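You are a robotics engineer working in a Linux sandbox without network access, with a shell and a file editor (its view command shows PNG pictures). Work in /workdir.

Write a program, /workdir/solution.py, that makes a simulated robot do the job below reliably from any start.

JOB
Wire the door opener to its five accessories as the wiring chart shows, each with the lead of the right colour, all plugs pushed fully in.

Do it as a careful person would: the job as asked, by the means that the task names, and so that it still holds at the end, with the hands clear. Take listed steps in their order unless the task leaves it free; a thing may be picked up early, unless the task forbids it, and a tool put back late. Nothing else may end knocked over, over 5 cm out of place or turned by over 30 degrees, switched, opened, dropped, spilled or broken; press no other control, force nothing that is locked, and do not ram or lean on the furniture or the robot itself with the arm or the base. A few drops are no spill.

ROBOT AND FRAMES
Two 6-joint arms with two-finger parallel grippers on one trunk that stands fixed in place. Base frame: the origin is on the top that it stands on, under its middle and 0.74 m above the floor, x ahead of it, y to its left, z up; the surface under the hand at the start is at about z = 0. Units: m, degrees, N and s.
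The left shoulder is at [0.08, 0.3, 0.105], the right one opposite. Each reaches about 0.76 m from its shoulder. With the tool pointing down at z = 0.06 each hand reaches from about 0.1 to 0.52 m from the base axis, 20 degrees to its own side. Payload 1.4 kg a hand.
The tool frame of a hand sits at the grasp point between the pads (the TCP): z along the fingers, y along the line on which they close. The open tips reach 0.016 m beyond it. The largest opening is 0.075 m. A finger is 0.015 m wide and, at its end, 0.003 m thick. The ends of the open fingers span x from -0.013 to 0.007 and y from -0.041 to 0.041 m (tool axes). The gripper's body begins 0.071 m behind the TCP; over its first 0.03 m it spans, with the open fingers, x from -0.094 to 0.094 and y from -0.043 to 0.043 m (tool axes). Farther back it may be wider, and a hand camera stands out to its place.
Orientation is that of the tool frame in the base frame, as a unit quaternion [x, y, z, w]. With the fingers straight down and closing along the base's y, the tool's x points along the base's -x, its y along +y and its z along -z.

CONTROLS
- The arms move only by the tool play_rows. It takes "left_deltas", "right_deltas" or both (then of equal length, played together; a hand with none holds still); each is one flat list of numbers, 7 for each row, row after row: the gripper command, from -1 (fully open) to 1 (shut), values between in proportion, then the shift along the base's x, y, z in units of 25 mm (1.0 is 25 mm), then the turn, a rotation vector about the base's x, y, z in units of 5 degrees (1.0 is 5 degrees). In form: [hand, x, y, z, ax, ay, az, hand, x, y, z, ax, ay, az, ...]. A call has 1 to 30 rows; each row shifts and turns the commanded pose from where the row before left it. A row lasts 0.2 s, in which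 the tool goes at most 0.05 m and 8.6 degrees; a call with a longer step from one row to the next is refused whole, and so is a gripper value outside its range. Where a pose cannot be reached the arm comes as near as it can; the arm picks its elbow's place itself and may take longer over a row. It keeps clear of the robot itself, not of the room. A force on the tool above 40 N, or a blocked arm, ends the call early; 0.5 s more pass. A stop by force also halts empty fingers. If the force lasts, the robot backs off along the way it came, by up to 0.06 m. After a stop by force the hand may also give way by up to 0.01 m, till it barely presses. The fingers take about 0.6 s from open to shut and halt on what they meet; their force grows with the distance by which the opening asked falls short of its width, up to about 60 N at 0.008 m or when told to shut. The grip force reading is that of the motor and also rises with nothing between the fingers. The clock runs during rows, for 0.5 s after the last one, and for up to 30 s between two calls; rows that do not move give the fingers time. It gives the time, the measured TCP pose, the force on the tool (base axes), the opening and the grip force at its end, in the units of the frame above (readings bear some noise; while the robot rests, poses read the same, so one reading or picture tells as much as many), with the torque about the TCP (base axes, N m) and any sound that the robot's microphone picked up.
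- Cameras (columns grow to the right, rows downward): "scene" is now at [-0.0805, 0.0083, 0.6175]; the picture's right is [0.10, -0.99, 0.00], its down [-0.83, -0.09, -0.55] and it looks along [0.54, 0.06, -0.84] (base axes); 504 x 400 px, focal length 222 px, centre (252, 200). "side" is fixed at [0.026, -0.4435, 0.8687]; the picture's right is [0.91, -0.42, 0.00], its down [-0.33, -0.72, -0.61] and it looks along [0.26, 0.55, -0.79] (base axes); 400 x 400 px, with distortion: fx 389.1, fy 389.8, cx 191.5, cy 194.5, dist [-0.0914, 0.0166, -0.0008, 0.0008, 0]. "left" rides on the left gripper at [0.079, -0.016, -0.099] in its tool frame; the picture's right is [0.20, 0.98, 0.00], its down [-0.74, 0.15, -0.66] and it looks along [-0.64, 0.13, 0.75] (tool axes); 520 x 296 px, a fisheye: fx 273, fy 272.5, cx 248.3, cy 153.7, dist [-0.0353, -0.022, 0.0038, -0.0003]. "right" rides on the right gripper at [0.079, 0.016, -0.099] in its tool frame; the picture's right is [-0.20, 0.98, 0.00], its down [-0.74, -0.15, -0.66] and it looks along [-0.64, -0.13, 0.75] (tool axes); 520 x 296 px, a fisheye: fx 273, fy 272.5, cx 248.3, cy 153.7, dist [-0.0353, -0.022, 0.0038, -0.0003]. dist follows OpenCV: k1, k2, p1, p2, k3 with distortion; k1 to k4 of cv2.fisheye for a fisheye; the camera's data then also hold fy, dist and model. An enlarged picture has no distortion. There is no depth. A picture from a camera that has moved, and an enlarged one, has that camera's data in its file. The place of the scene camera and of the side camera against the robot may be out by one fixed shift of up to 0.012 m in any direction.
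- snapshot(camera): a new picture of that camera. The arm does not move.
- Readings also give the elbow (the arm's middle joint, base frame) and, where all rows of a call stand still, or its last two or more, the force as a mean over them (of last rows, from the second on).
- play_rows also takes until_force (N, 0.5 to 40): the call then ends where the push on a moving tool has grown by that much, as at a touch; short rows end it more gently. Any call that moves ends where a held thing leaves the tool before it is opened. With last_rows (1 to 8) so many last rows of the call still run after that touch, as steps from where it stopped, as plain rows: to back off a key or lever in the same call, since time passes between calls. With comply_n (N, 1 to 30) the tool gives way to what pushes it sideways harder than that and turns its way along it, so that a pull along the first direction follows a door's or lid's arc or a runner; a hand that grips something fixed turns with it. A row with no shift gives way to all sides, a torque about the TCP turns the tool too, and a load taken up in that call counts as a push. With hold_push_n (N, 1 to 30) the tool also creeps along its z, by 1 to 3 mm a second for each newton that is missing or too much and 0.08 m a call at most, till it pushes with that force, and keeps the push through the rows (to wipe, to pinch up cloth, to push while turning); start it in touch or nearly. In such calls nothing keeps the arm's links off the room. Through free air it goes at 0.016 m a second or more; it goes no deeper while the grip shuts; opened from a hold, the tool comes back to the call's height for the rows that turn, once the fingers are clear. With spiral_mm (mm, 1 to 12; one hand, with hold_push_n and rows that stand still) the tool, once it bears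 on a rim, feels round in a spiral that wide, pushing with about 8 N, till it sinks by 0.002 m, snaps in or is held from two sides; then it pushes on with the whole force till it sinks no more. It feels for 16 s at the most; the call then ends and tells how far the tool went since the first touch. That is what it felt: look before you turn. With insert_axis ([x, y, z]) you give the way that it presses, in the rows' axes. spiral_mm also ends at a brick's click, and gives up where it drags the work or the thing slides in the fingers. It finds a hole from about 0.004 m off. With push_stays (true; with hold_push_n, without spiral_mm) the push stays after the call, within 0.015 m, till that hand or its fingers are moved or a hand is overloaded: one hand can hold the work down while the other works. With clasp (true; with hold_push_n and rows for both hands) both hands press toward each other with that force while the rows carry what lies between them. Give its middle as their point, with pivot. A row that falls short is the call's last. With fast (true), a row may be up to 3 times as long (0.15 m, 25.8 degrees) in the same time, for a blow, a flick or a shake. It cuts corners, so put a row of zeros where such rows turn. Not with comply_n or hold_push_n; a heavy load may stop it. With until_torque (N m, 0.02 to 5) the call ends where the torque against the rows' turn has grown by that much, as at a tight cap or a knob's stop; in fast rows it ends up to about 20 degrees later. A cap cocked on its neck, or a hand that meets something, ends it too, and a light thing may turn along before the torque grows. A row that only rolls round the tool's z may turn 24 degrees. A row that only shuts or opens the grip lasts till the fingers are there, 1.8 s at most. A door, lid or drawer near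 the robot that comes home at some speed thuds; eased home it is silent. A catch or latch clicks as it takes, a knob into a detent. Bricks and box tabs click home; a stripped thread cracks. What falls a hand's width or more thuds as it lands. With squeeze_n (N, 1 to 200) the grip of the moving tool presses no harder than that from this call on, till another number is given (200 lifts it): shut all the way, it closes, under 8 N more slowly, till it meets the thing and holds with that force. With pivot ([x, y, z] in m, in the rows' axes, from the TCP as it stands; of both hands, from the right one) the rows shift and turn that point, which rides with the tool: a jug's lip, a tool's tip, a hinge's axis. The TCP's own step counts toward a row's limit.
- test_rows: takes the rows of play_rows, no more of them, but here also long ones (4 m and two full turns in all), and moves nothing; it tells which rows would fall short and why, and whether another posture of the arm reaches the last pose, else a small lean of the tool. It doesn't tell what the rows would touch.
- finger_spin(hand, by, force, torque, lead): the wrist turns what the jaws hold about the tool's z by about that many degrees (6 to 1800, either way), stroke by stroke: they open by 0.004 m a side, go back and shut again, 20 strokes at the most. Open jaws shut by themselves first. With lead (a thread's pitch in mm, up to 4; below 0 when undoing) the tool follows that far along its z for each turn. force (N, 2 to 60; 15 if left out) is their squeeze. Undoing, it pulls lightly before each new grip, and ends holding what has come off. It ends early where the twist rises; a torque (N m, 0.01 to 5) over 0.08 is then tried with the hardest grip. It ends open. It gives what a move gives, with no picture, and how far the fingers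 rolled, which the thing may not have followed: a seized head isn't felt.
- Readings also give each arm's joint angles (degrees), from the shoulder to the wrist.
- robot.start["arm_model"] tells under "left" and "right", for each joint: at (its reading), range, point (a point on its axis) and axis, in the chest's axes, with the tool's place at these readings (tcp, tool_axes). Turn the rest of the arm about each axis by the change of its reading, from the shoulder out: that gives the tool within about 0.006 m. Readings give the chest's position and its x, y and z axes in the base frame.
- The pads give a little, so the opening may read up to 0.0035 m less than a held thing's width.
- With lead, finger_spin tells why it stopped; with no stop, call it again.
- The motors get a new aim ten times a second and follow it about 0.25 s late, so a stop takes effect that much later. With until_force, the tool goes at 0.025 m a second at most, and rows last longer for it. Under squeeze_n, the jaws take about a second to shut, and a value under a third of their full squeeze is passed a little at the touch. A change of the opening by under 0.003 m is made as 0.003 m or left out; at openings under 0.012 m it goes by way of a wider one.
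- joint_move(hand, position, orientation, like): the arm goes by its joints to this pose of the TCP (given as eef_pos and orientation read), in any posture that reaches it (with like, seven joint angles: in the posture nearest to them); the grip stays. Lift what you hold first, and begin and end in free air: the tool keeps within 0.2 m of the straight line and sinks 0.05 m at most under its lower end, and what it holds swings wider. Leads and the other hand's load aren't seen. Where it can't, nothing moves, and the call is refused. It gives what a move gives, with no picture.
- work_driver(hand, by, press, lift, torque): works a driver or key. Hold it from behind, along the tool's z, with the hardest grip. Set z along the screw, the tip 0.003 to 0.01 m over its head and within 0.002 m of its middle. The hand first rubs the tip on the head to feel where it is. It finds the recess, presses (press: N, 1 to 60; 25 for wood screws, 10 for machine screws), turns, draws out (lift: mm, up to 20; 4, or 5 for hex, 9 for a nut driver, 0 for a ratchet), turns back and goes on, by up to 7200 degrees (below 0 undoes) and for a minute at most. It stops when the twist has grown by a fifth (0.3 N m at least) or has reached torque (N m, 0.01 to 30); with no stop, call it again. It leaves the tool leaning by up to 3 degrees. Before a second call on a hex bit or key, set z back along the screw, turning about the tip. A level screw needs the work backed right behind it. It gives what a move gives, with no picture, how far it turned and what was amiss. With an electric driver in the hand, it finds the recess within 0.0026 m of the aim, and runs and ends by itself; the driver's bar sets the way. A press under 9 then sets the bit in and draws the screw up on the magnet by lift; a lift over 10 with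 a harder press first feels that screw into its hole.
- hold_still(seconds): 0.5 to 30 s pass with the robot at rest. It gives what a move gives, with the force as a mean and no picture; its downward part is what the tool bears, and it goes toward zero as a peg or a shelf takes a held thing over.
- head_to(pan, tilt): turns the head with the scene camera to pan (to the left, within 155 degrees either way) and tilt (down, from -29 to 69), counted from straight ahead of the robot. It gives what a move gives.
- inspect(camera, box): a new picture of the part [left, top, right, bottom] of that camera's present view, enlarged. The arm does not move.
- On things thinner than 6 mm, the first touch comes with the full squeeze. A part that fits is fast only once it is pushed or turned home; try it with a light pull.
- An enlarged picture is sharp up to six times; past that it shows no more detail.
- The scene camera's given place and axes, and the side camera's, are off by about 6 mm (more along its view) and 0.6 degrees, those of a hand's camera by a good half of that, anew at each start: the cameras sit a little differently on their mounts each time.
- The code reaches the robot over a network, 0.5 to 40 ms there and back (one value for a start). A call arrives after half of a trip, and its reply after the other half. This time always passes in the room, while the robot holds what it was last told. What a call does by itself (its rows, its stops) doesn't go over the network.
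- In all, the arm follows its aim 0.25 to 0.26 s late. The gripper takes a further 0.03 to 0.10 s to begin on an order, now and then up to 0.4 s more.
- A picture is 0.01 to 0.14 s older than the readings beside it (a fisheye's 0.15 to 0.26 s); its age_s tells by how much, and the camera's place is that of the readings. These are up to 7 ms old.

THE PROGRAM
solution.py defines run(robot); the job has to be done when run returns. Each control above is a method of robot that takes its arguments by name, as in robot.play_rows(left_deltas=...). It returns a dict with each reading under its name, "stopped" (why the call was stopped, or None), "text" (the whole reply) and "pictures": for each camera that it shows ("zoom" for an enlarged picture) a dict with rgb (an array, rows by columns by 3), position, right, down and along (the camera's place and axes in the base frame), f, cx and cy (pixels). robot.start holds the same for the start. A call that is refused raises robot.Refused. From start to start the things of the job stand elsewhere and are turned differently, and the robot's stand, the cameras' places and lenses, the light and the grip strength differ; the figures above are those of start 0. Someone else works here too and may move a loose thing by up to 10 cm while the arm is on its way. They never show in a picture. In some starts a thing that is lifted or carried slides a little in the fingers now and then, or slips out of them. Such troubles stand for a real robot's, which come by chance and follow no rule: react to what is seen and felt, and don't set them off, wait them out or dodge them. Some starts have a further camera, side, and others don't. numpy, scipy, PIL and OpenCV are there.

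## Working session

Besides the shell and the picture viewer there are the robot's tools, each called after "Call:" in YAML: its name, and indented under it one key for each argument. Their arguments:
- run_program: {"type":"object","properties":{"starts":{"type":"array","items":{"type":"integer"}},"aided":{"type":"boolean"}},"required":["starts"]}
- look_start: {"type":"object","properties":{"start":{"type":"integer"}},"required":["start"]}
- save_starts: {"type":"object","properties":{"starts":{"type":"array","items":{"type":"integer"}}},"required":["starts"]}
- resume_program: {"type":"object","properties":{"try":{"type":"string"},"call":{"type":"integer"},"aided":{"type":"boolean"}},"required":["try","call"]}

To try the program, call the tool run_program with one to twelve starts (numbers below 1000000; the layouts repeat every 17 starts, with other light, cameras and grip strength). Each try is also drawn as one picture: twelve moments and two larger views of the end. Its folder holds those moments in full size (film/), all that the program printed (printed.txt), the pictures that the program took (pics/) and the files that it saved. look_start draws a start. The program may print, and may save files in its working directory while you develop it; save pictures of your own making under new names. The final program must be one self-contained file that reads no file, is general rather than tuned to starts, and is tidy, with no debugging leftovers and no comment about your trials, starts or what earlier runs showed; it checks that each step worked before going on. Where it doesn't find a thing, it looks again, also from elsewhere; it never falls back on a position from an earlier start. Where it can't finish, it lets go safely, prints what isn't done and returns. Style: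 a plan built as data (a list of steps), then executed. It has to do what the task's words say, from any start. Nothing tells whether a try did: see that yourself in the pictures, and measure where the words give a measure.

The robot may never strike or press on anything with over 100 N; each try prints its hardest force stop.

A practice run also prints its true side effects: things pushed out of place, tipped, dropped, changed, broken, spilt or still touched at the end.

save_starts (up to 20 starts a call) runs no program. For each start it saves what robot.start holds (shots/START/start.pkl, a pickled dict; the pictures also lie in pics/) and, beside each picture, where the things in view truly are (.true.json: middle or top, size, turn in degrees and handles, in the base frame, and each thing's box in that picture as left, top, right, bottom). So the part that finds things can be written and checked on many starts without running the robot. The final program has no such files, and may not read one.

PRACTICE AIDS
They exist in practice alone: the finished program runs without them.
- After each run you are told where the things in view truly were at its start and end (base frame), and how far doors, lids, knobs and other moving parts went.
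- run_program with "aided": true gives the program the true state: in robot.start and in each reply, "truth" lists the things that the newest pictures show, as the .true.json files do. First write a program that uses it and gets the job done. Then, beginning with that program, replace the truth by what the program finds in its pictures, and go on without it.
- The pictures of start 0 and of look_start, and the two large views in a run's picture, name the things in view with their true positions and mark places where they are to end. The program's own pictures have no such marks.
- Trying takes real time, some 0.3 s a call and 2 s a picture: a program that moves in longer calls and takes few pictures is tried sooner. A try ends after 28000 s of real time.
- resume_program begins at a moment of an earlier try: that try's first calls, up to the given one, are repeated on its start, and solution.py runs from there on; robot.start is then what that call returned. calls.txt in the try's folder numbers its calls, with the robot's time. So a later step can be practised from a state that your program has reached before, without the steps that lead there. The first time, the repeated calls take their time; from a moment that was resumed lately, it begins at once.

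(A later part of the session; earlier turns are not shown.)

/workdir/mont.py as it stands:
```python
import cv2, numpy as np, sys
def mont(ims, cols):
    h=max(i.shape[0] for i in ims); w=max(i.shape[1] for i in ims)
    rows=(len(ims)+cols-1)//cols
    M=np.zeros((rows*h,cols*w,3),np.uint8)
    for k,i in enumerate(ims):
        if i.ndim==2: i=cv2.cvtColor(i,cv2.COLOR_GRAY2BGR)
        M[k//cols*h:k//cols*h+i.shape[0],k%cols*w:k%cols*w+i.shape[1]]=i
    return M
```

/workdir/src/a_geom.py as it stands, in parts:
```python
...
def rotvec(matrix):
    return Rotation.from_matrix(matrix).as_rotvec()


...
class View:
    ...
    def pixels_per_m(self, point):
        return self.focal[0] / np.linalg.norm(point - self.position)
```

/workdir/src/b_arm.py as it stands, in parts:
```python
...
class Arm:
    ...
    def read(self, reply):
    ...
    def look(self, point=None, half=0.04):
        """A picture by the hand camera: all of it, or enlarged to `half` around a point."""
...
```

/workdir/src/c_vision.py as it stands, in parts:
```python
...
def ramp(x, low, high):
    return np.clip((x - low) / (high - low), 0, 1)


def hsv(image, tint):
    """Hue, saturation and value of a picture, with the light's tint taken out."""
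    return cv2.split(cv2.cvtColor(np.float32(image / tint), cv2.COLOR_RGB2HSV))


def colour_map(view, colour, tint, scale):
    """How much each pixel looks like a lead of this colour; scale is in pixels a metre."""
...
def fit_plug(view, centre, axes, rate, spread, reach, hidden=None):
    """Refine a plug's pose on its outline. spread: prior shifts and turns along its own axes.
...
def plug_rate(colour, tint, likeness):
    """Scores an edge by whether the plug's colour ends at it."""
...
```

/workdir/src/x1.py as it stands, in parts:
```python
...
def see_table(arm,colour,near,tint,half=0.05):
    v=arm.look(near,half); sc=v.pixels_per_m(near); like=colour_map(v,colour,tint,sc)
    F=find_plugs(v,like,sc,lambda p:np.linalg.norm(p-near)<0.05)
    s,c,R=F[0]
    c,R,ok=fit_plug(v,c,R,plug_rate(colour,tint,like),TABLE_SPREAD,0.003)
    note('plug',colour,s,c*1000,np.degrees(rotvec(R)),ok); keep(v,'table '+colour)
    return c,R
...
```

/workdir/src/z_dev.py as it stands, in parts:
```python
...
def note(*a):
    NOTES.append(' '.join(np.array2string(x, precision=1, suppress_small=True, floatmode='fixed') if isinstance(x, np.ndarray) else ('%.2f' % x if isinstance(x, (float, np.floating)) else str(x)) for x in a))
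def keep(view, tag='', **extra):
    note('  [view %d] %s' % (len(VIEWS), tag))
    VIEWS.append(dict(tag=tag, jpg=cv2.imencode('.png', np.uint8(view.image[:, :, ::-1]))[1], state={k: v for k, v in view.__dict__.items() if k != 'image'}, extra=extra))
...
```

```bash
cd /workdir && ls && wc -l src/*.py && cat src/a_geom.py src/b_arm.py
```

```text
an1.py
an2.py
an3.py
an4.py
an5.py
kin.py
lg.py
lib0.py
mont.py
pics
plug0.py
runs
shots
show.py
solution.py
src
start0
sv.py
v
vis0.py
   91 src/a_geom.py
  180 src/b_arm.py
  234 src/c_vision.py
   55 src/x1.py
   34 src/z_dev.py
  594 total
import numpy as np
import cv2
from scipy.spatial.transform import Rotation

UP = np.array([0.0, 0.0, 1.0])
deg = np.radians


# ---------------------------------------------------------------- geometry

def rot(vector):
    return cv2.Rodrigues(np.asarray(vector, float))[0]


def rotvec(matrix):
    return Rotation.from_matrix(matrix).as_rotvec()


def unit(v):
    return v / np.linalg.norm(v, axis=-1, keepdims=True)


def heading(yaw):
    return np.array([np.cos(yaw), np.sin(yaw), 0.0])


def yaw_of(v):
    return np.arctan2(v[1], v[0])


def wrap(angle):
    return (angle + np.pi) % (2 * np.pi) - np.pi


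def leaning(lean):
    """Tool axes with the fingers pointing down and, by `lean`, along +x."""
    return rot([0, -lean, 0]) @ np.diag([-1.0, 1.0, -1.0])


def sample(image, uv):
    """Bilinear samples of an image at the pixels uv (any shape, last axis 2)."""
    flat = np.asarray(uv, np.float32).reshape(-1, uv.shape[-2], 2)
    values = cv2.remap(image, flat, None, cv2.INTER_LINEAR, borderMode=cv2.BORDER_REPLICATE)
    return values.reshape(uv.shape[:-1] + image.shape[2:])


class View:
    """A picture with its camera, placed at (position, axes) if these are given."""

    def __init__(self, picture, position=None, axes=None):
        self.image = picture["rgb"].astype(np.float32)
        self.size = np.array(self.image.shape[1::-1])
        given = np.array([picture["right"], picture["down"], picture["along"]]).T
        self.position = np.array(picture["position"] if position is None else position, float)
        self.axes = Rotation.from_matrix(given).as_matrix() if axes is None else axes
        self.focal = np.array([picture["f"], picture.get("fy", picture["f"])])
        self.centre = np.array([picture["cx"], picture["cy"]]) - 0.5
        self.fisheye = np.array(picture["dist"]) if picture.get("model") == "fisheye" else None

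    def _bend(self, angle):
        return np.polyval(np.r_[self.fisheye[::-1], 1.0], angle * angle)

    def project(self, points):
        v = (np.asarray(points) - self.position) @ self.axes
        if self.fisheye is None:
            return v[..., :2] / np.maximum(v[..., 2:], 1e-4) * self.focal + self.centre
        r = np.linalg.norm(v[..., :2], axis=-1, keepdims=True) + 1e-12
        angle = np.minimum(np.arctan2(r, v[..., 2:]), 1.5)
        return v[..., :2] / r * angle * self._bend(angle) * self.focal + self.centre

    def rays(self, uv):
        m = (np.asarray(uv, float) - self.centre) / self.focal
        if self.fisheye is None:
            return unit(np.concatenate([m, np.ones_like(m[..., :1])], -1)) @ self.axes.T
        r = np.linalg.norm(m, axis=-1, keepdims=True) + 1e-12
        angle = r
        for _ in range(12):
            angle = r / self._bend(angle)
        return np.concatenate([m / r * np.sin(angle), np.cos(angle)], -1) @ self.axes.T

    def hit(self, uv, point, normal=UP):
        """Where the rays through these pixels meet a plane."""
        rays = self.rays(uv)
        return self.position + rays * (((point - self.position) @ normal) / (rays @ normal))[..., None]

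    def inside(self, uv, margin=0):
        return np.all((uv >= margin) & (uv <= self.size - 1 - margin), axis=-1)

    def pixels_per_m(self, point):
        return self.focal[0] / np.linalg.norm(point - self.position)


# ---------------------------------------------------------------- arms

JOINTS = [0, 1, 3, 4, 5, 6]
STIFFNESS = np.array([80.0, 80.0, 80.0, 10.0, 10.0, 10.0])    # N m / rad
FRICTION_LAG = deg([0.35, 0.9, 0.85, 0.62, 0.38, 0.43])        # how far a joint trails its aim
FULL_OPENING = 0.075


class Trouble(Exception):
    """A step did not work out."""


class Arm:
    """One arm, steered joint by joint so that friction and sag can be made up for."""

    def __init__(self, robot, side):
        self.robot, self.side = robot, side
        start = robot.start
        model = start["arm_model"][side]
        chest = np.array(start["chest position"])
        self.zero = deg(np.array(model["at"])[JOINTS])
        self.limits = deg(np.array(model["range"])[JOINTS])
        self.points = np.array(model["point"])[JOINTS] + chest
        self.joint_axes = unit(np.array(model["axis"])[JOINTS])
        self.tcp0 = np.array(model["tcp"]) + chest
        self.axes0 = Rotation.from_matrix(np.array(model["tool_axes"]).T).as_matrix()
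        self.lens = View(start["pictures"][side])
        self.camera_at = self.axes0.T @ (self.lens.position - self.tcp0)
        self.camera_axes = self.axes0.T @ self.lens.axes
        self.grip = -1.0
        self.read(start)
        self.aim = self.q.copy()
        self.lag = np.array([-FRICTION_LAG, FRICTION_LAG])

    def forward(self, q):
        """Tool position, tool axes and Jacobian at these joint angles."""
        turn, shift, axes, points = np.eye(3), np.zeros(3), [], []
        for point, axis, angle in zip(self.points, self.joint_axes, q - self.zero):
            axes.append(turn @ axis)
            points.append(turn @ point + shift)
            step = rot(axis * angle)
            shift = shift + turn @ (point - step @ point)
            turn = turn @ step
        tcp = turn @ self.tcp0 + shift
        axes = np.array(axes)
        return tcp, turn @ self.axes0, np.vstack([np.cross(axes, tcp - np.array(points)).T, axes.T])

    def inverse(self, position, axes, q):
        """Joint angles near q that give this pose, or None."""
        q = q.copy()
        for _ in range(40):
            p, r, jacobian = self.forward(q)
            error = np.r_[position - p, rotvec(axes @ r.T)]
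            if np.abs(error).max() < 1e-6:
                return q
            step = np.linalg.solve(jacobian.T @ jacobian + 1e-5 * np.eye(6), jacobian.T @ error)
            q += step * min(1.0, 0.35 / np.abs(step).max())
        return None

    def shifted(self, q, shift, point=np.zeros(3)):
        """Joint angles that shift a point of the tool while the slack wrist joints stay put."""
        q = q.copy()
        p, r, _ = self.forward(q)
        goal = p + r @ point + shift
        for _ in range(6):
            p, r, jacobian = self.forward(q)
            lever = jacobian[:3, :3] + np.cross(jacobian[3:, :3].T, r @ point).T
            q[:3] += np.linalg.solve(lever, goal - p - r @ point)
        return q

    def read(self, reply):
        q = deg(np.array(reply[self.side + "_joint angles"])[JOINTS])
        p, _, jacobian = self.forward(q)
        gain = jacobian[:3].T @ np.linalg.inv(jacobian[:3] @ jacobian[:3].T + 0.003 * np.eye(3))
        self.q = q + gain @ (np.array(reply[self.side + "_eef_pos"]) - p)
        self.position, self.axes, self.jacobian = self.forward(self.q)
        self.gap = reply[self.side + "_finger_gap"]
        self.force = np.array(reply[self.side + "_ft_force"])
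        self.reply = reply

    def play(self, aims, still=1, **options):
        """Run through these joint aims, one row each. False if the arm was stopped."""
        rows = []
        p0, r0, _ = self.forward(self.aim)
        for aim in aims:
            p, r, _ = self.forward(aim)
            turn = rotvec(r @ r0.T)
            parts = int(max(np.linalg.norm(p - p0) / 0.048, np.linalg.norm(turn) / deg(8.2))) + 1
            rows += [np.r_[self.grip, (p - p0) / 0.025 / parts, turn / deg(5) / parts]] * parts
            p0, r0 = p, r
        rows += [np.r_[self.grip, np.zeros(6)]] * still
        for first in range(0, len(rows), 30):
            flat = [float(x) for x in np.concatenate(rows[first:first + 30])]
            reply = self.robot.play_rows(**{self.side + "_deltas": flat}, **options)
            self.read(reply)
            if reply["stopped"] or "out of reach" in reply["text"]:
                note("STOP", self.side, reply["stopped"], reply["text"].split("elbow")[1][25:200])  #DBG
                self.aim = self.q.copy()
                return False
        if len(aims):
            self.aim = aims[-1].copy()
        return True

    def follow(self, path, still=1):
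        """Move along a path of joint angles, leading each joint by its friction lag."""
        start, lead, anchor, aims = self.q.copy(), self.aim - self.q, self.q.copy(), []
        way = np.zeros(6, int)
        for q in path:
            moves = np.abs(q - anchor) > deg(0.04)
            way = np.where(moves, np.sign(q - anchor), way).astype(int)
            anchor = np.where(moves, q, anchor)
            lead = np.where(way > 0, self.lag[1], np.where(way < 0, self.lag[0], lead))
            aims.append(anchor + lead)
        if not self.play(aims, still):
            return False
        for joint in np.nonzero(way)[0]:
            end = int(way[joint] > 0)
            change = np.clip(self.aim[joint] - self.q[joint] - self.lag[end, joint], -deg(0.4), deg(0.4))
            self.lag[end, joint] += 0.7 * change
            if abs(self.q[joint] - start[joint]) > deg(2):
                self.lag[1 - end, joint] += 0.35 * change
        self.lag = np.clip(self.lag, [-3 * FRICTION_LAG, -FRICTION_LAG], [FRICTION_LAG, 3 * FRICTION_LAG])
        return True

    def move_joints(self, goal, step=0.012, still=1):
        p, r, _ = self.forward(goal)
        rows = int(max(np.linalg.norm(p - self.position) / step, np.abs(goal - self.q).max() / deg(6))) + 1
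        return self.follow(np.linspace(self.q, goal, rows + 1)[1:], still)

    def shift(self, shift, point=np.zeros(3), tolerance=0.0005, tries=3):
        """Shift a point of the tool by a small, exact amount."""
        goal = self.position + self.axes @ point + shift
        for _ in range(tries):
            if not self.move_joints(self.shifted(self.q, shift, point), 0.008):
                return False
            shift = goal - self.position - self.axes @ point
            note("   shift left", shift * 1000)  #DBG
            if np.linalg.norm(shift) < tolerance:
                break
        return True

    def line(self, poses, q=None, step=0.03):
        """Joint path along straight lines through these poses, or None if out of reach."""
        q = self.q if q is None else q
        p0, r0, _ = self.forward(q)
        path = []
        for p1, r1 in poses:
            turn = rotvec(r1 @ r0.T)
            rows = int(max(np.linalg.norm(p1 - p0) / step, np.linalg.norm(turn) / deg(7))) + 1
            for t in np.arange(1, rows + 1) / rows:
                q = self.inverse(p0 + (p1 - p0) * t, rot(turn * t) @ r0, q)
                if q is None or self.margin(q) < deg(2):
                    return None
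                path.append(q)
            p0, r0 = p1, r1
        return path

    def margin(self, q):
        return min((q - self.limits[:, 0]).min(), (self.limits[:, 1] - q).min())

    def fingers(self, gap, rows=3, **options):
        self.grip = float(np.clip(1 - 2 * gap / FULL_OPENING, -1, 1))
        return self.play([], rows, **options)

    def view(self, picture=None):
        """The hand camera as it stands, in the arm's own reckoning of the base frame."""
        return View(picture, self.position + self.axes @ self.camera_at, self.axes @ self.camera_axes)

    def look(self, point=None, half=0.04):
        """A picture by the hand camera: all of it, or enlarged to `half` around a point."""
        if point is None:
            return self.view(self.robot.snapshot(camera=self.side)["pictures"][self.side])
        self.lens.position = self.position + self.axes @ self.camera_at
        self.lens.axes = self.axes @ self.camera_axes
        reach = np.clip(half * self.lens.pixels_per_m(point), 44, 147)
        uv = np.clip(self.lens.project(point), reach, self.lens.size - reach)
        box = [int(round(x)) for x in np.r_[uv - reach, uv + reach]]
        return self.view(self.robot.inspect(camera=self.side, box=box)["pictures"]["zoom"])
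```

```bash
cd /workdir && cat src/c_vision.py src/x1.py src/z_dev.py sv.py; cat runs/007_start0/notes.txt; ls runs/007_start0 runs/007_start0/pics
```

```text
# ---------------------------------------------------------------- plugs in pictures

HUES = {"red": 2.0, "orange": 22.0, "yellow": 46.0, "purple": 266.0}
HALF_LENGTH, HALF_WIDTH, ROUNDING = 0.0143, 0.0075, 0.0011     # the plug's body
PIN, BOOT = 0.010, 0.0115                                      # lengths before and behind it
BOOT_RADII = (0.0044, 0.0028)
TIP = HALF_LENGTH + PIN
CORNERS = np.array([[x, y, z] for x in (-1, 1) for y in (-1, 1) for z in (-1, 1)]) * (
    np.array([HALF_LENGTH, HALF_WIDTH, HALF_WIDTH]) - ROUNDING)


def ramp(x, low, high):
    return np.clip((x - low) / (high - low), 0, 1)


def hsv(image, tint):
    """Hue, saturation and value of a picture, with the light's tint taken out."""
    return cv2.split(cv2.cvtColor(np.float32(image / tint), cv2.COLOR_RGB2HSV))


def colour_map(view, colour, tint, scale):
    """How much each pixel looks like a lead of this colour; scale is in pixels a metre."""
    hue, saturation, value = hsv(cv2.GaussianBlur(view.image, (0, 0), 0.7), tint)
    if colour == "white":
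        shrink = max(1.0, scale / 400)
        small = cv2.resize(value, None, fx=1 / shrink, fy=1 / shrink, interpolation=cv2.INTER_AREA)
        width = int(0.035 * scale / shrink) | 1
        ground = cv2.medianBlur(np.uint8(np.clip(small, 0, 255)), 2 * width + 1)
        ground = cv2.resize(np.float32(ground), value.shape[::-1]) + 1
        return np.float32(ramp(value / ground, 1.06, 1.24) * ramp(saturation, 0.3, 0.2))
    off = np.abs((hue - HUES[colour] + 180) % 360 - 180)
    if colour == "purple":
        return np.float32(ramp(off, 28, 18) * ramp(saturation, 0.2, 0.38))
    return np.float32(ramp(off, 12, 8) * ramp(saturation, 0.42, 0.62))


def plug_outline(view, centre, axes, count):
    """Points on the plug's outline as this camera sees it, in the plug's frame, with outward normals."""
    eye = axes.T @ (view.position - centre)
    hull = cv2.convexHull(np.float32(view.project(centre + CORNERS @ axes.T)), returnPoints=False).ravel()
    points, normals = [], []
    for a, b in zip(CORNERS[hull], CORNERS[np.roll(hull, -1)]):
        normal = unit(np.cross(a - eye, b - eye))
        normal *= np.sign(normal @ a)
        steps = int(count * np.linalg.norm(b - a) / 0.012) + 1
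        for t in (np.arange(steps) + 0.5) / steps:
            points.append(a + (b - a) * t + normal * ROUNDING)
            normals.append(normal)
    return np.array(points), np.array(normals)


def edge_offsets(view, points, normals, reach, rate):
    """Search across a predicted edge. rate(inner, outer) scores the colours either side of a place.

    Gives the pixels, the image normals, the offsets along them and the edges' strengths."""
    uv = view.project(points)
    across = unit(view.project(points + normals * 1e-4) - uv)
    along = across[:, ::-1] * [1, -1]
    steps = np.arange(-reach - 4, reach + 4.1, 0.5)
    lines = uv[:, None] + across[:, None] * steps[:, None]
    profile = sum(sample(view.image, lines + along[:, None] * k) for k in (-1.5, 0, 1.5)) / 3
    slope = np.linalg.norm(profile[:, 11:-5] - profile[:, 5:-11], axis=-1)
    steps = steps[8:-8]
    score = slope * rate(profile[:, :-16], profile[:, 16:], lines[:, :-16], lines[:, 16:])
    best = np.argmax(score * np.exp(-0.5 * (steps / (reach + 1)) ** 2), axis=1)
    rows = np.arange(len(uv))
    near = np.exp(-0.5 * ((steps - steps[best][:, None]) / 2.0) ** 2)
    weight = near * np.maximum(slope - 0.5 * slope[rows, best][:, None], 1e-6)
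    offsets = (weight * steps).sum(1) / weight.sum(1)
    return uv, across, offsets, score[rows, best] * view.inside(uv, 4)


def fit_plug(view, centre, axes, rate, spread, reach, hidden=None):
    """Refine a plug's pose on its outline. spread: prior shifts and turns along its own axes.

    Gives the centre, the axes and the share of the outline that was matched."""
    centre0, axes0 = centre, axes
    scale = view.pixels_per_m(centre)
    for width in np.geomspace(max(reach * scale, 4), 4, 7):
        local, normals = plug_outline(view, centre, axes, 7)
        points = centre + local @ axes.T
        uv, across, offsets, strength = edge_offsets(view, points, normals @ axes.T, round(width), rate)
        seen = np.ones(len(uv), bool) if hidden is None else ~hidden(points)
        weight = ramp(strength, 4, 16) * seen
        motions = np.concatenate([np.broadcast_to(axes.T[:, None], (3,) + points.shape),
                                  np.cross(axes.T[:, None], points - centre)])
        jacobian = (((view.project(points + motions * 1e-5) - uv) / 1e-5) * across).sum(-1).T
        drift = np.r_[axes.T @ (centre - centre0), axes.T @ rotvec(axes @ axes0.T)]
        step, sigma = np.zeros(6), max(width / 5, 0.7)
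        for round_ in range(6):
            residual = offsets - jacobian @ step
            w = weight / (1 + (residual / (sigma * (3 if round_ < 2 else 1))) ** 2) ** 2 / sigma ** 2
            step = np.linalg.solve(jacobian.T @ (jacobian * w[:, None]) + np.diag(spread ** -2.0),
                                   jacobian.T @ (offsets * w) - drift / spread ** 2)
        centre, axes = centre + axes @ step[:3], axes @ rot(step[3:])
    matched = (np.abs(offsets - jacobian @ step) < max(1.5, 0.0003 * scale)) & (weight > 0.3)
    view.marks = getattr(view, "marks", []) + [(uv + across * offsets[:, None], matched, seen)]  #DBG
    return centre, axes, matched.sum() / max(seen.sum(), 1)


def plug_rate(colour, tint, likeness):
    """Scores an edge by whether the plug's colour ends at it."""
    def rate(inner, outer, inner_at, outer_at):
        if colour == "white":
            plain = ramp(hsv(inner, tint)[1], 0.35, 0.2)
            return plain * ramp(inner.mean(-1) / (outer.mean(-1) + 1), 1.0, 1.1) * ramp(inner.mean(-1), 60, 90)
        return sample(likeness, inner_at) * (1.02 - sample(likeness, outer_at))
    return rate


def plug_parts(view, centre, axes):
    """Image polygons of the plug's body, boot and pin."""
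    turn = np.linspace(0, 2 * np.pi, 8, endpoint=False)
    circle = np.c_[np.zeros(8), np.cos(turn), np.sin(turn)]
    forward = np.array([1.0, 0, 0])
    parts = [CORNERS * 1.08,
             np.r_[circle * BOOT_RADII[0] - forward * HALF_LENGTH,
                   circle * BOOT_RADII[1] - forward * (HALF_LENGTH + BOOT)],
             np.r_[circle * 0.0027 + forward * HALF_LENGTH, circle * 0.0027 + forward * (TIP + 0.003)]]
    return [cv2.convexHull(np.float32(view.project(centre + part @ axes.T)))[:, 0] for part in parts]


def plug_score(view, likeness, centre, axes, shifts):
    """Best match of a plug of this pose with a colour map over small pixel shifts: (score, shift)."""
    scale = view.pixels_per_m(centre)
    shrink = max(1.0, scale / 1100)
    half = int(0.036 * scale / shrink)
    origin = view.project(centre)
    masks = []
    for polygon in plug_parts(view, centre, axes):
        mask = np.zeros((2 * half + 1,) * 2, np.uint8)
        cv2.fillConvexPoly(mask, np.int32(((polygon - origin) / shrink + half) * 16), 1, shift=4)
        masks.append(mask > 0)
    body, boot, pin = masks[0], masks[1] & ~masks[0], masks[2] & ~masks[0]
    grow = cv2.getStructuringElement(cv2.MORPH_ELLIPSE, (int(0.007 * scale / shrink) | 1,) * 2)
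    rim = (cv2.dilate(np.uint8(body | boot), grow) > 0) & ~(body | boot)
    template = np.float32((body + 1.5 * boot - 1.0 * pin) / (body.sum() + 1.5 * boot.sum()) - 0.7 * rim / rim.sum())
    slack = int(shifts * scale / shrink) + 1
    grid = np.stack(np.meshgrid(*[np.arange(-half - slack, half + slack + 1)] * 2), -1)
    at = origin + grid * shrink
    scores = cv2.matchTemplate(sample(likeness, at) * view.inside(at), template, cv2.TM_CCORR)
    _, best, _, place = cv2.minMaxLoc(scores)
    return best, (np.array(place) - slack) * shrink


def find_plugs(view, likeness, scale, accept):
    """Plugs lying on the table: (score, centre, axes), best first. accept(point) limits the search."""
    level = UP * HALF_WIDTH
    depth = cv2.distanceTransform(np.uint8(likeness > 0.45), cv2.DIST_L2, 5)
    depth = cv2.GaussianBlur(depth, (0, 0), 0.0015 * scale)
    found = []
    for _ in range(10):
        _, thickness, _, place = cv2.minMaxLoc(depth)
        if thickness < 0.003 * scale:
            break
        cv2.circle(depth, place, int(0.014 * scale), 0, -1)
        if view.rays(place)[2] > -0.15:
            continue
        point = view.hit(np.array(place), level)
        if not accept(point) or any(np.linalg.norm(point - f[1]) < 0.014 for f in found):
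            continue
        tried = [(plug_score(view, likeness, point, rot(UP * yaw), 0.009), yaw)
                 for yaw in deg(np.arange(-180, 180, 12))]
        (score, shift), yaw = max(tried, key=lambda t: t[0][0])
        point = view.hit(view.project(point) + shift, level)
        if score > 0.45:
            found.append((score, point, rot(UP * yaw)))
    found.sort(key=lambda f: -f[0])
    return [f for i, f in enumerate(found) if all(np.linalg.norm(f[1] - g[1]) > 0.014 for g in found[:i])]


# ---------------------------------------------------------------- sockets in pictures

RING_RADIUS, HOLE_RADIUS = 0.008, 0.0035


def find_rings(view, origin, axes, across, up, pixel=0.0007):
    """Socket rings on the plane through origin (axes: normal, sideways, up): (score, point), best first."""
    u, v = np.meshgrid(np.arange(*across, pixel), np.arange(*up, pixel))
    points = origin + u[..., None] * axes[:, 1] + v[..., None] * axes[:, 2]
    uv = view.project(points)
    grey = cv2.GaussianBlur(view.image.mean(2), (0, 0), max(0.3, 0.4 * pixel * view.pixels_per_m(origin)))
    flat = sample(grey, uv)
    best = np.zeros_like(flat)
    for scale in (0.86, 1.0, 1.16):
        half = int(0.008 * scale / pixel)
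        radius = np.hypot(*np.mgrid[-half:half + 1, -half:half + 1]) * pixel / scale
        weight = np.float32(radius < 0.007)
        weight /= weight.sum()
        pattern = ramp(radius, 0.0028, 0.0044)
        pattern -= (pattern * weight).sum()
        pattern /= np.sqrt((pattern ** 2 * weight).sum())
        mean = cv2.filter2D(flat, -1, weight)
        spread = np.sqrt(np.maximum(cv2.filter2D(flat * flat, -1, weight) - mean ** 2, 0))
        best = np.maximum(best, cv2.filter2D(flat, -1, np.float32(pattern * weight)) / (spread + 2))
    peaks = (best > 0.8) & (best == cv2.dilate(best, np.ones((15, 15)))) & view.inside(uv, 5)
    return sorted(zip(best[peaks], points[peaks]), key=lambda f: -f[0])


def fit_ring(view, centre, axes, spread, reach, hidden=None):
    """Refine a socket's centre on the rim of its ring and of its hole.

    spread: prior shift across and along the line of sight. Gives the centre and the share matched."""
    turn = np.linspace(0, 2 * np.pi, 48, endpoint=False)
    circle = np.cos(turn)[:, None] * axes[:, 1] + np.sin(turn)[:, None] * axes[:, 2]
    local = np.r_[circle * RING_RADIUS, circle[::2] * HOLE_RADIUS]
    normals = np.r_[circle, -circle[::2]]
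    sight = unit(centre - view.position)
    prior = (np.eye(3) - np.outer(sight, sight)) / spread[0] ** 2 + np.outer(sight, sight) / spread[1] ** 2
    scale, centre0 = view.pixels_per_m(centre), centre

    def rate(inner, outer, *_):
        return ramp(inner.min(-1) / (outer.min(-1) + 1), 1.0, 1.15)

    for width in np.geomspace(max(reach * scale, 4), 4, 5):
        points = centre + local
        uv, across, offsets, strength = edge_offsets(view, points, normals, round(width), rate)
        seen = np.ones(len(uv), bool) if hidden is None else ~hidden(points)
        weight = ramp(strength, 3, 12) * seen
        weight[48:] *= 0.3
        jacobian = ((view.project(points + np.eye(3)[:, None] * 1e-5) - uv) / 1e-5 * across).sum(-1).T
        step, sigma = np.zeros(3), max(width / 5, 0.7)
        for round_ in range(6):
            residual = offsets - jacobian @ step
            w = weight / (1 + (residual / (sigma * (3 if round_ < 2 else 1))) ** 2) ** 2 / sigma ** 2
            step = np.linalg.solve(jacobian.T @ (jacobian * w[:, None]) + prior,
                                   jacobian.T @ (offsets * w) - prior @ (centre - centre0))
        centre = centre + step
    matched = (np.abs(offsets - jacobian @ step) < max(1.5, 0.0003 * scale)) & (weight > 0.1)
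    view.marks = getattr(view, "marks", []) + [(uv + across * offsets[:, None], matched, seen)]  #DBG
    view.radial = (offsets - jacobian @ step) / scale, matched  #DBG
    return centre, matched.mean()

LEAN=deg(28)
TABLE_SPREAD=np.array([0.01,0.01,0.01,0.06,0.06,0.3])
def truth_plugs(colour): 
    T=[t for t in REC.last.get('truth',[]) if t['name']==colour+' plug']
    return [(t['centre'],t['yaw']+90,t['tilt']) for t in T]
def see_table(arm,colour,near,tint,half=0.05):
    v=arm.look(near,half); sc=v.pixels_per_m(near); like=colour_map(v,colour,tint,sc)
    F=find_plugs(v,like,sc,lambda p:np.linalg.norm(p-near)<0.05)
    s,c,R=F[0]
    c,R,ok=fit_plug(v,c,R,plug_rate(colour,tint,like),TABLE_SPREAD,0.003)
    note('plug',colour,s,c*1000,np.degrees(rotvec(R)),ok); keep(v,'table '+colour)
    return c,R
def grab(arm,colour,c,yaw,tint):
    R=rot(UP*yaw); off=np.array([-0.0115,0,0.0110])
    arm.grip=1-2*0.04/0.075
    arm.follow(arm.line([(c+R@off+UP*0.05,R@leaning(LEAN))]),2)
    c,R=see_table(arm,colour,c,tint)
    q=arm.inverse(c+R@off,R@leaning(LEAN),arm.q)
    arm.move_joints(arm.shifted(q,UP*0.02),still=2)
    c,R=see_table(arm,colour,c,tint,0.03)
    arm.shift(c+R@off-arm.position,tries=2); note('force',arm.force)
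    c,R=see_table(arm,colour,c,tint,0.03)
    note('in tool',arm.axes.T@(c-arm.position)*1000)
    pt=arm.axes.T@(c-arm.position); Rt=arm.axes.T@R
    arm.fingers(0); note('gap',arm.gap*1000,arm.force)
    arm.shift(UP*0.03,tries=1)
    return pt,Rt
def see_held(arm,colour,pt,Rt,tint,v=None):
    c=arm.position+arm.axes@pt
    v=v or arm.look(c,0.025); like=colour_map(v,colour,tint,v.pixels_per_m(c))
    c,R,ok=fit_plug(v,c,arm.axes@Rt,plug_rate(colour,tint,like),np.array([0.003,0.003,0.003,0.03,0.1,0.03]),0.002)
    pt=arm.axes.T@(c-arm.position); Rt=arm.axes.T@R
    note('held',pt*1000,np.degrees(rotvec(leaning(LEAN)@Rt)),ok)
    return v,pt,Rt
def run(robot):
    im=robot.start['pictures']['scene']['rgb']; tint=np.median(im[200:260,200:320].reshape(-1,3),0); tint=tint/tint.mean()
    for side,colour,k,sock in (('left','white',0,[0.415,0.149,0.042]),('right','orange',1,[0.42,-0.31,0.042])):
        A=Arm(robot,side)
        t=[t for t in robot.start['truth'] if t['name']==colour+' plug'][k]
        A.follow(A.line([(np.array([0.33,A.position[1],0.13]),leaning(deg(15)))]))
        sock=np.array(sock); Rs=rot(UP*deg(1))
        A.follow(A.line([(sock+[-0.07,0,0.02],Rs@leaning(LEAN))]),2)
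        v=A.look(sock,0.04); F=[f for f in find_rings(v,sock,Rs,(-0.03,0.03),(-0.03,0.03))]
        sock,ok=fit_ring(v,F[0][1],Rs,(0.005,0.02),0.002); note('ring',F[0][0],sock*1000,ok); keep(v,'ring')
        pt,Rt=grab(A,colour,np.array(t['centre']),deg(t['yaw']+90),tint)
        v,pt,Rt=see_held(A,colour,pt,Rt,tint); keep(v,'held')
        Rtool=Rs@Rt.T; tip=pt+Rt[:,0]*TIP
        A.follow(A.line([(sock-Rs[:,0]*0.025-Rtool@tip,Rtool)]),2)
        for d in (0.025,0.012,0.004):
            A.shift(sock-Rs[:,0]*d-A.position-A.axes@tip,tip)
            v=A.look(A.position+A.axes@pt+Rs[:,0]*0.015,0.025)
            v,pt,Rt=see_held(A,colour,pt,Rt,tint,v); tip=pt+Rt[:,0]*TIP
            s2,ok=fit_ring(v,sock,Rs,(0.003,0.002),0.002); note('ring',s2*1000,ok); keep(v,'near'); note(truth_plugs(colour))
            if d>0.02: sock=s2
        keep(View(robot.inspect(camera='scene',box=[int(x) for x in np.r_[-42,-42,42,42]+np.tile(View(robot.start['pictures']['scene']).project(sock),2)])['pictures']['zoom']),'scene')

import pickle, time
NOTES = []
VIEWS = []
def note(*a):
    NOTES.append(' '.join(np.array2string(x, precision=1, suppress_small=True, floatmode='fixed') if isinstance(x, np.ndarray) else ('%.2f' % x if isinstance(x, (float, np.floating)) else str(x)) for x in a))
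def keep(view, tag='', **extra):
    note('  [view %d] %s' % (len(VIEWS), tag))
    VIEWS.append(dict(tag=tag, jpg=cv2.imencode('.png', np.uint8(view.image[:, :, ::-1]))[1], state={k: v for k, v in view.__dict__.items() if k != 'image'}, extra=extra))
class Recorder:
    def __init__(self, robot):
        self.robot, self.calls, self.start, self.Refused = robot, [], robot.start, robot.Refused
    def __getattr__(self, name):
        def call(**k):
            r = getattr(self.robot, name)(**k)
            self.calls.append((name, k, {a: b for a, b in r.items() if a != 'pictures'}))
            self.last = r
            if 'sound' in r.get('text', '') or 'heard' in r.get('text', ''):
                note('   SOUND', [l for l in r['text'].split('\n') if 'sound' in l or 'heard' in l])
            return r
        return call
_run = run
def run(robot):
    rec = Recorder(robot)
    global REC
    REC = rec
    try:
        _run(rec)
    except Exception:
        import traceback
        note(traceback.format_exc()); print(traceback.format_exc()[-600:])
    finally:
        open('notes.txt', 'w').write('\n'.join(NOTES) + '\n')
        pickle.dump((robot.start, rec.calls, VIEWS), open('log.pkl', 'wb'))
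import sys,pickle,re
from mont import *
run=sys.argv[1] if '/' in sys.argv[1] else 'runs/'+sys.argv[1]
st,calls,views=pickle.load(open(run+'/log.pkl','rb'))
sel=[]
for a in sys.argv[2:]:
    if re.fullmatch(r'\d+-\d+',a): x,y=map(int,a.split('-')); sel+=range(x,min(y+1,len(views)))
    elif a.isdigit(): sel.append(int(a))
    else: sel+=[i for i,v in enumerate(views) if a in v['tag']]
ims=[]
for k in sel:
    v=views[k]; i=cv2.imdecode(v['jpg'],1)
    for uv,ok,seen in v['state'].get('marks',[]):
        for p,o,s in zip(uv,ok,seen):
            if s and np.isfinite(p).all(): cv2.circle(i,tuple(np.round(p*8).astype(int)),10,(0,255,0) if o else (255,0,255),-1,cv2.LINE_AA,3)
    cv2.putText(i,f"{k} {v['tag']}",(5,20),0,0.6,(0,255,255),2); ims.append(i)
cols=min(len(ims),3 if len(ims)<=6 else 4 if len(ims)<=16 else 6)
M=mont(ims,cols); f=min(1,1600/M.shape[1])
cv2.imwrite('v/a.png',cv2.resize(M,None,fx=f,fy=f,interpolation=cv2.INTER_AREA)); print(len(views))
ring 0.96 [412.7 144.4  48.7] 0.90
  [view 0] ring
plug white 0.84 [321.3 215.9   6.8] [-0.8  0.7 -0.0] 0.92
  [view 1] table white
plug white 0.51 [298.2 213.4   6.8] [-0.4 -0.8 11.2] 0.33
  [view 2] table white
   shift left [-4.0 -1.3 -2.2]
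   shift left [-3.6 -0.9 -2.5]
force [5.6 0.0 1.8]
Traceback (most recent call last):
  File "solution.py", line 588, in run
    _run(rec)
    ~~~~^^^^^
  File "solution.py", line 550, in run
    pt,Rt=grab(A,colour,np.array(t['centre']),deg(t['yaw']+90),tint)
          ~~~~^^^^^^^^^^^^^^^^^^^^^^^^^^^^^^^^^^^^^^^^^^^^^^^^^^^^^^
  File "solution.py", line 527, in grab
    c,R=see_table(arm,colour,c,tint,0.03)
        ~~~~~~~~~^^^^^^^^^^^^^^^^^^^^^^^^
  File "solution.py", line 514, in see_table
    s,c,R=F[0]
          ~^^^
IndexError: list index out of range

runs/007_start0:
calls.txt
film
film.png
log.pkl
notes.txt
pics
printed.txt
solution.py

runs/007_start0/pics:
000_left.json
000_left.png
000_right.json
000_right.png
000_scene.json
000_scene.png
000_side.json
000_side.png
003_zoom.json
003_zoom.png
006_zoom.json
006_zoom.png
008_zoom.json
008_zoom.png
011_zoom.json
011_zoom.png
```

```bash
cd /workdir && python3 -c "
from mont import *
import glob
ims=[cv2.imread(f) for f in sorted(glob.glob('runs/007_start0/pics/*zoom.png'))]
cv2.imwrite('v/a.png',mont(ims,2))
"; cat runs/007_start0/calls.txt | cut -c1-200; cat mont.py
```

```text
1 1.4 s play_rows
2 3.5 s play_rows
3 3.5 s inspect
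4 5.1 s play_rows
5 5.1 s inspect
6 6.7 s play_rows
7 6.7 s inspect
8 8.3 s play_rows
9 9.2 s play_rows
10 9.2 s inspect
import cv2, numpy as np, sys
def mont(ims, cols):
    h=max(i.shape[0] for i in ims); w=max(i.shape[1] for i in ims)
    rows=(len(ims)+cols-1)//cols
    M=np.zeros((rows*h,cols*w,3),np.uint8)
    for k,i in enumerate(ims):
        if i.ndim==2: i=cv2.cvtColor(i,cv2.COLOR_GRAY2BGR)
        M[k//cols*h:k//cols*h+i.shape[0],k%cols*w:k%cols*w+i.shape[1]]=i
    return M
```

View /workdir/v/a.png

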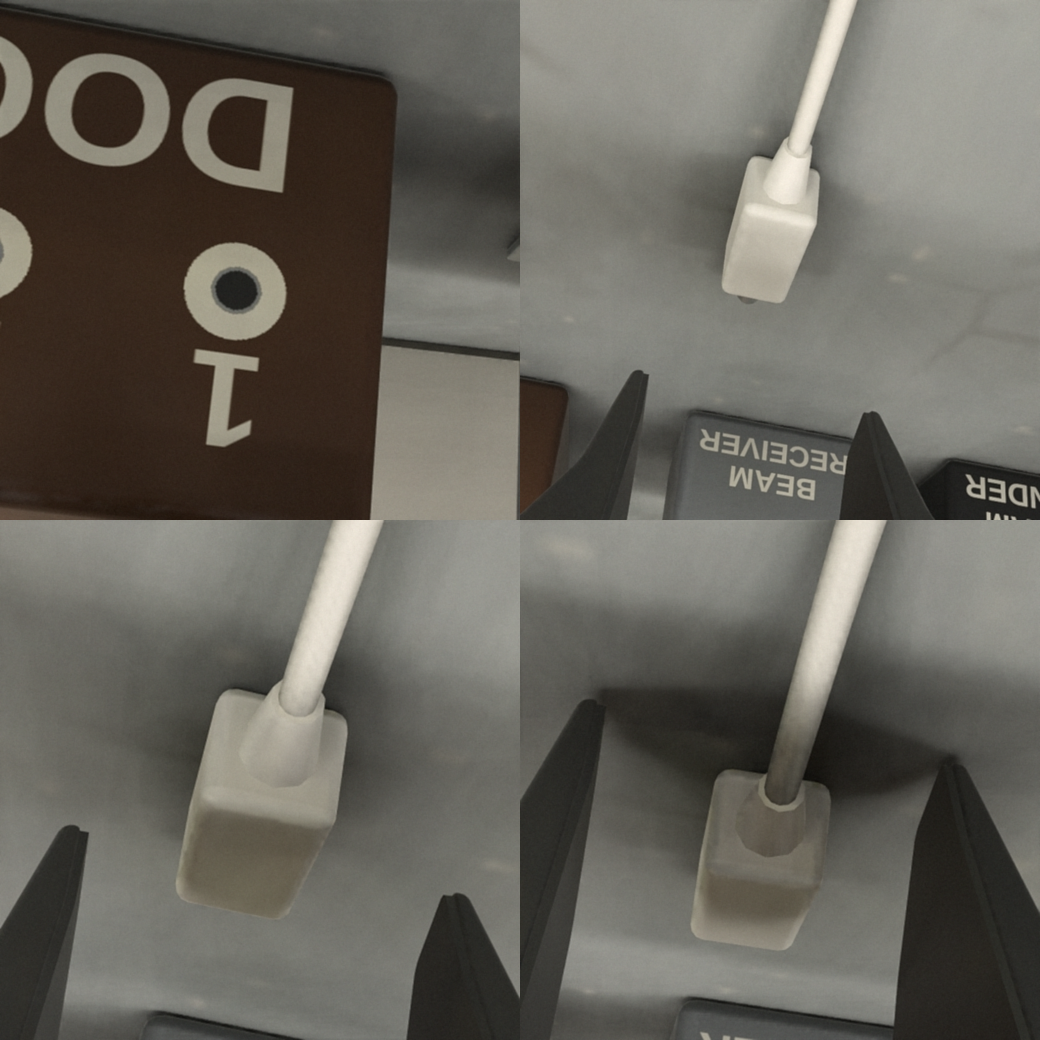

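View /workdir/start0/pics/000_scene.png

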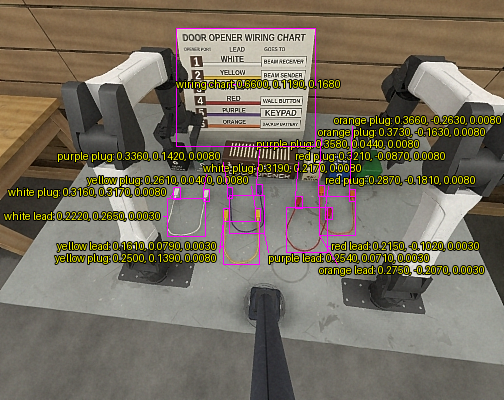

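```bash
cd /workdir && python3 - <<'E'
import re
s=open('src/c_vision.py').read()
s=s.replace('''            plain = ramp(hsv(inner, tint)[1], 0.35, 0.2)
            return plain * ramp(inner.mean(-1) / (outer.mean(-1) + 1), 1.0, 1.1) * ramp(inner.mean(-1), 60, 90)
''','''            return ramp(hsv(inner, tint)[1], 0.45, 0.3) * ramp(inner.mean(-1), 40, 60)
''')
open('src/c_vision.py','w').write(s)
s=open('src/x1.py').read()
s=s.replace('''def grab(''','''def track(arm,colour,c,R,tint,half=0.03):
    v=arm.look(c,half); sc=v.pixels_per_m(c); like=colour_map(v,colour,tint,sc)
    c,R,ok=fit_plug(v,c,R,plug_rate(colour,tint,like),np.array([0.003,0.003,0.003,0.03,0.03,0.05]),0.003)
    note('track',colour,c*1000,np.degrees(rotvec(R)),ok); keep(v,'track '+colour)
    return c,R
def grab(''')
s=s.replace("c,R=see_table(arm,colour,c,tint,0.03)","c,R=track(arm,colour,c,R,tint)")
open('src/x1.py','w').write(s)
E
cat > mk.sh <<'E'
#!/bin/bash
cd /workdir; cat src/a_geom.py src/b_arm.py src/c_vision.py "$@" src/z_dev.py > solution.py; python3 -m py_compile solution.py
E
chmod +x mk.sh; ./mk.sh src/x1.py
```

```text
(no output)
```

Call:
run_program:
  starts: [0]
  aided: true

```text
start 0: the program ran to its end; ended at 44 s after 54 calls; force stops 0; side effects: wire white lead a is still touched; wire orange lead b is still touched; picture: runs/008_start0/film.png
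truly, at the start (base frame, m): yellow lead middle [0.161, 0.079, 0.003]; yellow plug middle [0.261, 0.04, 0.008], turned -83.0 degrees; yellow plug middle [0.25, 0.139, 0.008], turned -83.0 degrees; white lead middle [0.222, 0.265, 0.003]; white plug middle [0.319, 0.217, 0.008], turned -89.0 degrees; white plug middle [0.316, 0.317, 0.008], turned -89.0 degrees; red lead middle [0.215, -0.102, 0.003]; red plug middle [0.321, -0.087, 0.008], turned -110.0 degrees; red plug middle [0.287, -0.181, 0.008], turned -110.0 degrees; purple lead middle [0.254, 0.071, 0.003]; purple plug middle [0.336, 0.142, 0.008], turned -77.0 degrees; purple plug middle [0.358, 0.044, 0.008], turned -77.0 degrees; orange lead middle [0.275, -0.207, 0.003]; orange plug middle [0.373, -0.163, 0.008], turned -94.0 degrees; orange plug middle [0.366, -0.263, 0.008], turned -94.0 degrees; wiring chart middle [0.66, 0.119, 0.168], turned -85.0 degrees
truly, at the end (base frame, m): yellow lead middle [0.161, 0.079, 0.003]; yellow plug middle [0.261, 0.04, 0.008], turned -83.0 degrees; yellow plug middle [0.25, 0.139, 0.008], turned -83.0 degrees; white lead middle [0.269, 0.198, 0.017]; white plug middle [0.383, 0.145, 0.05], turned -87.0 degrees; white plug middle [0.32, 0.314, 0.008], turned -54.0 degrees; red lead middle [0.215, -0.102, 0.003]; red plug middle [0.321, -0.087, 0.008], turned -110.0 degrees; red plug middle [0.287, -0.183, 0.008], turned -109.0 degrees; purple lead middle [0.254, 0.071, 0.003]; purple plug middle [0.336, 0.142, 0.008], turned -77.0 degrees; purple plug middle [0.358, 0.044, 0.008], turned -77.0 degrees; orange lead middle [0.291, -0.235, 0.018]; orange plug middle [0.373, -0.164, 0.008], turned -90.0 degrees; orange plug middle [0.388, -0.308, 0.052], turned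 -87.0 degrees; wiring chart middle [0.66, 0.119, 0.168], turned -85.0 degrees
```

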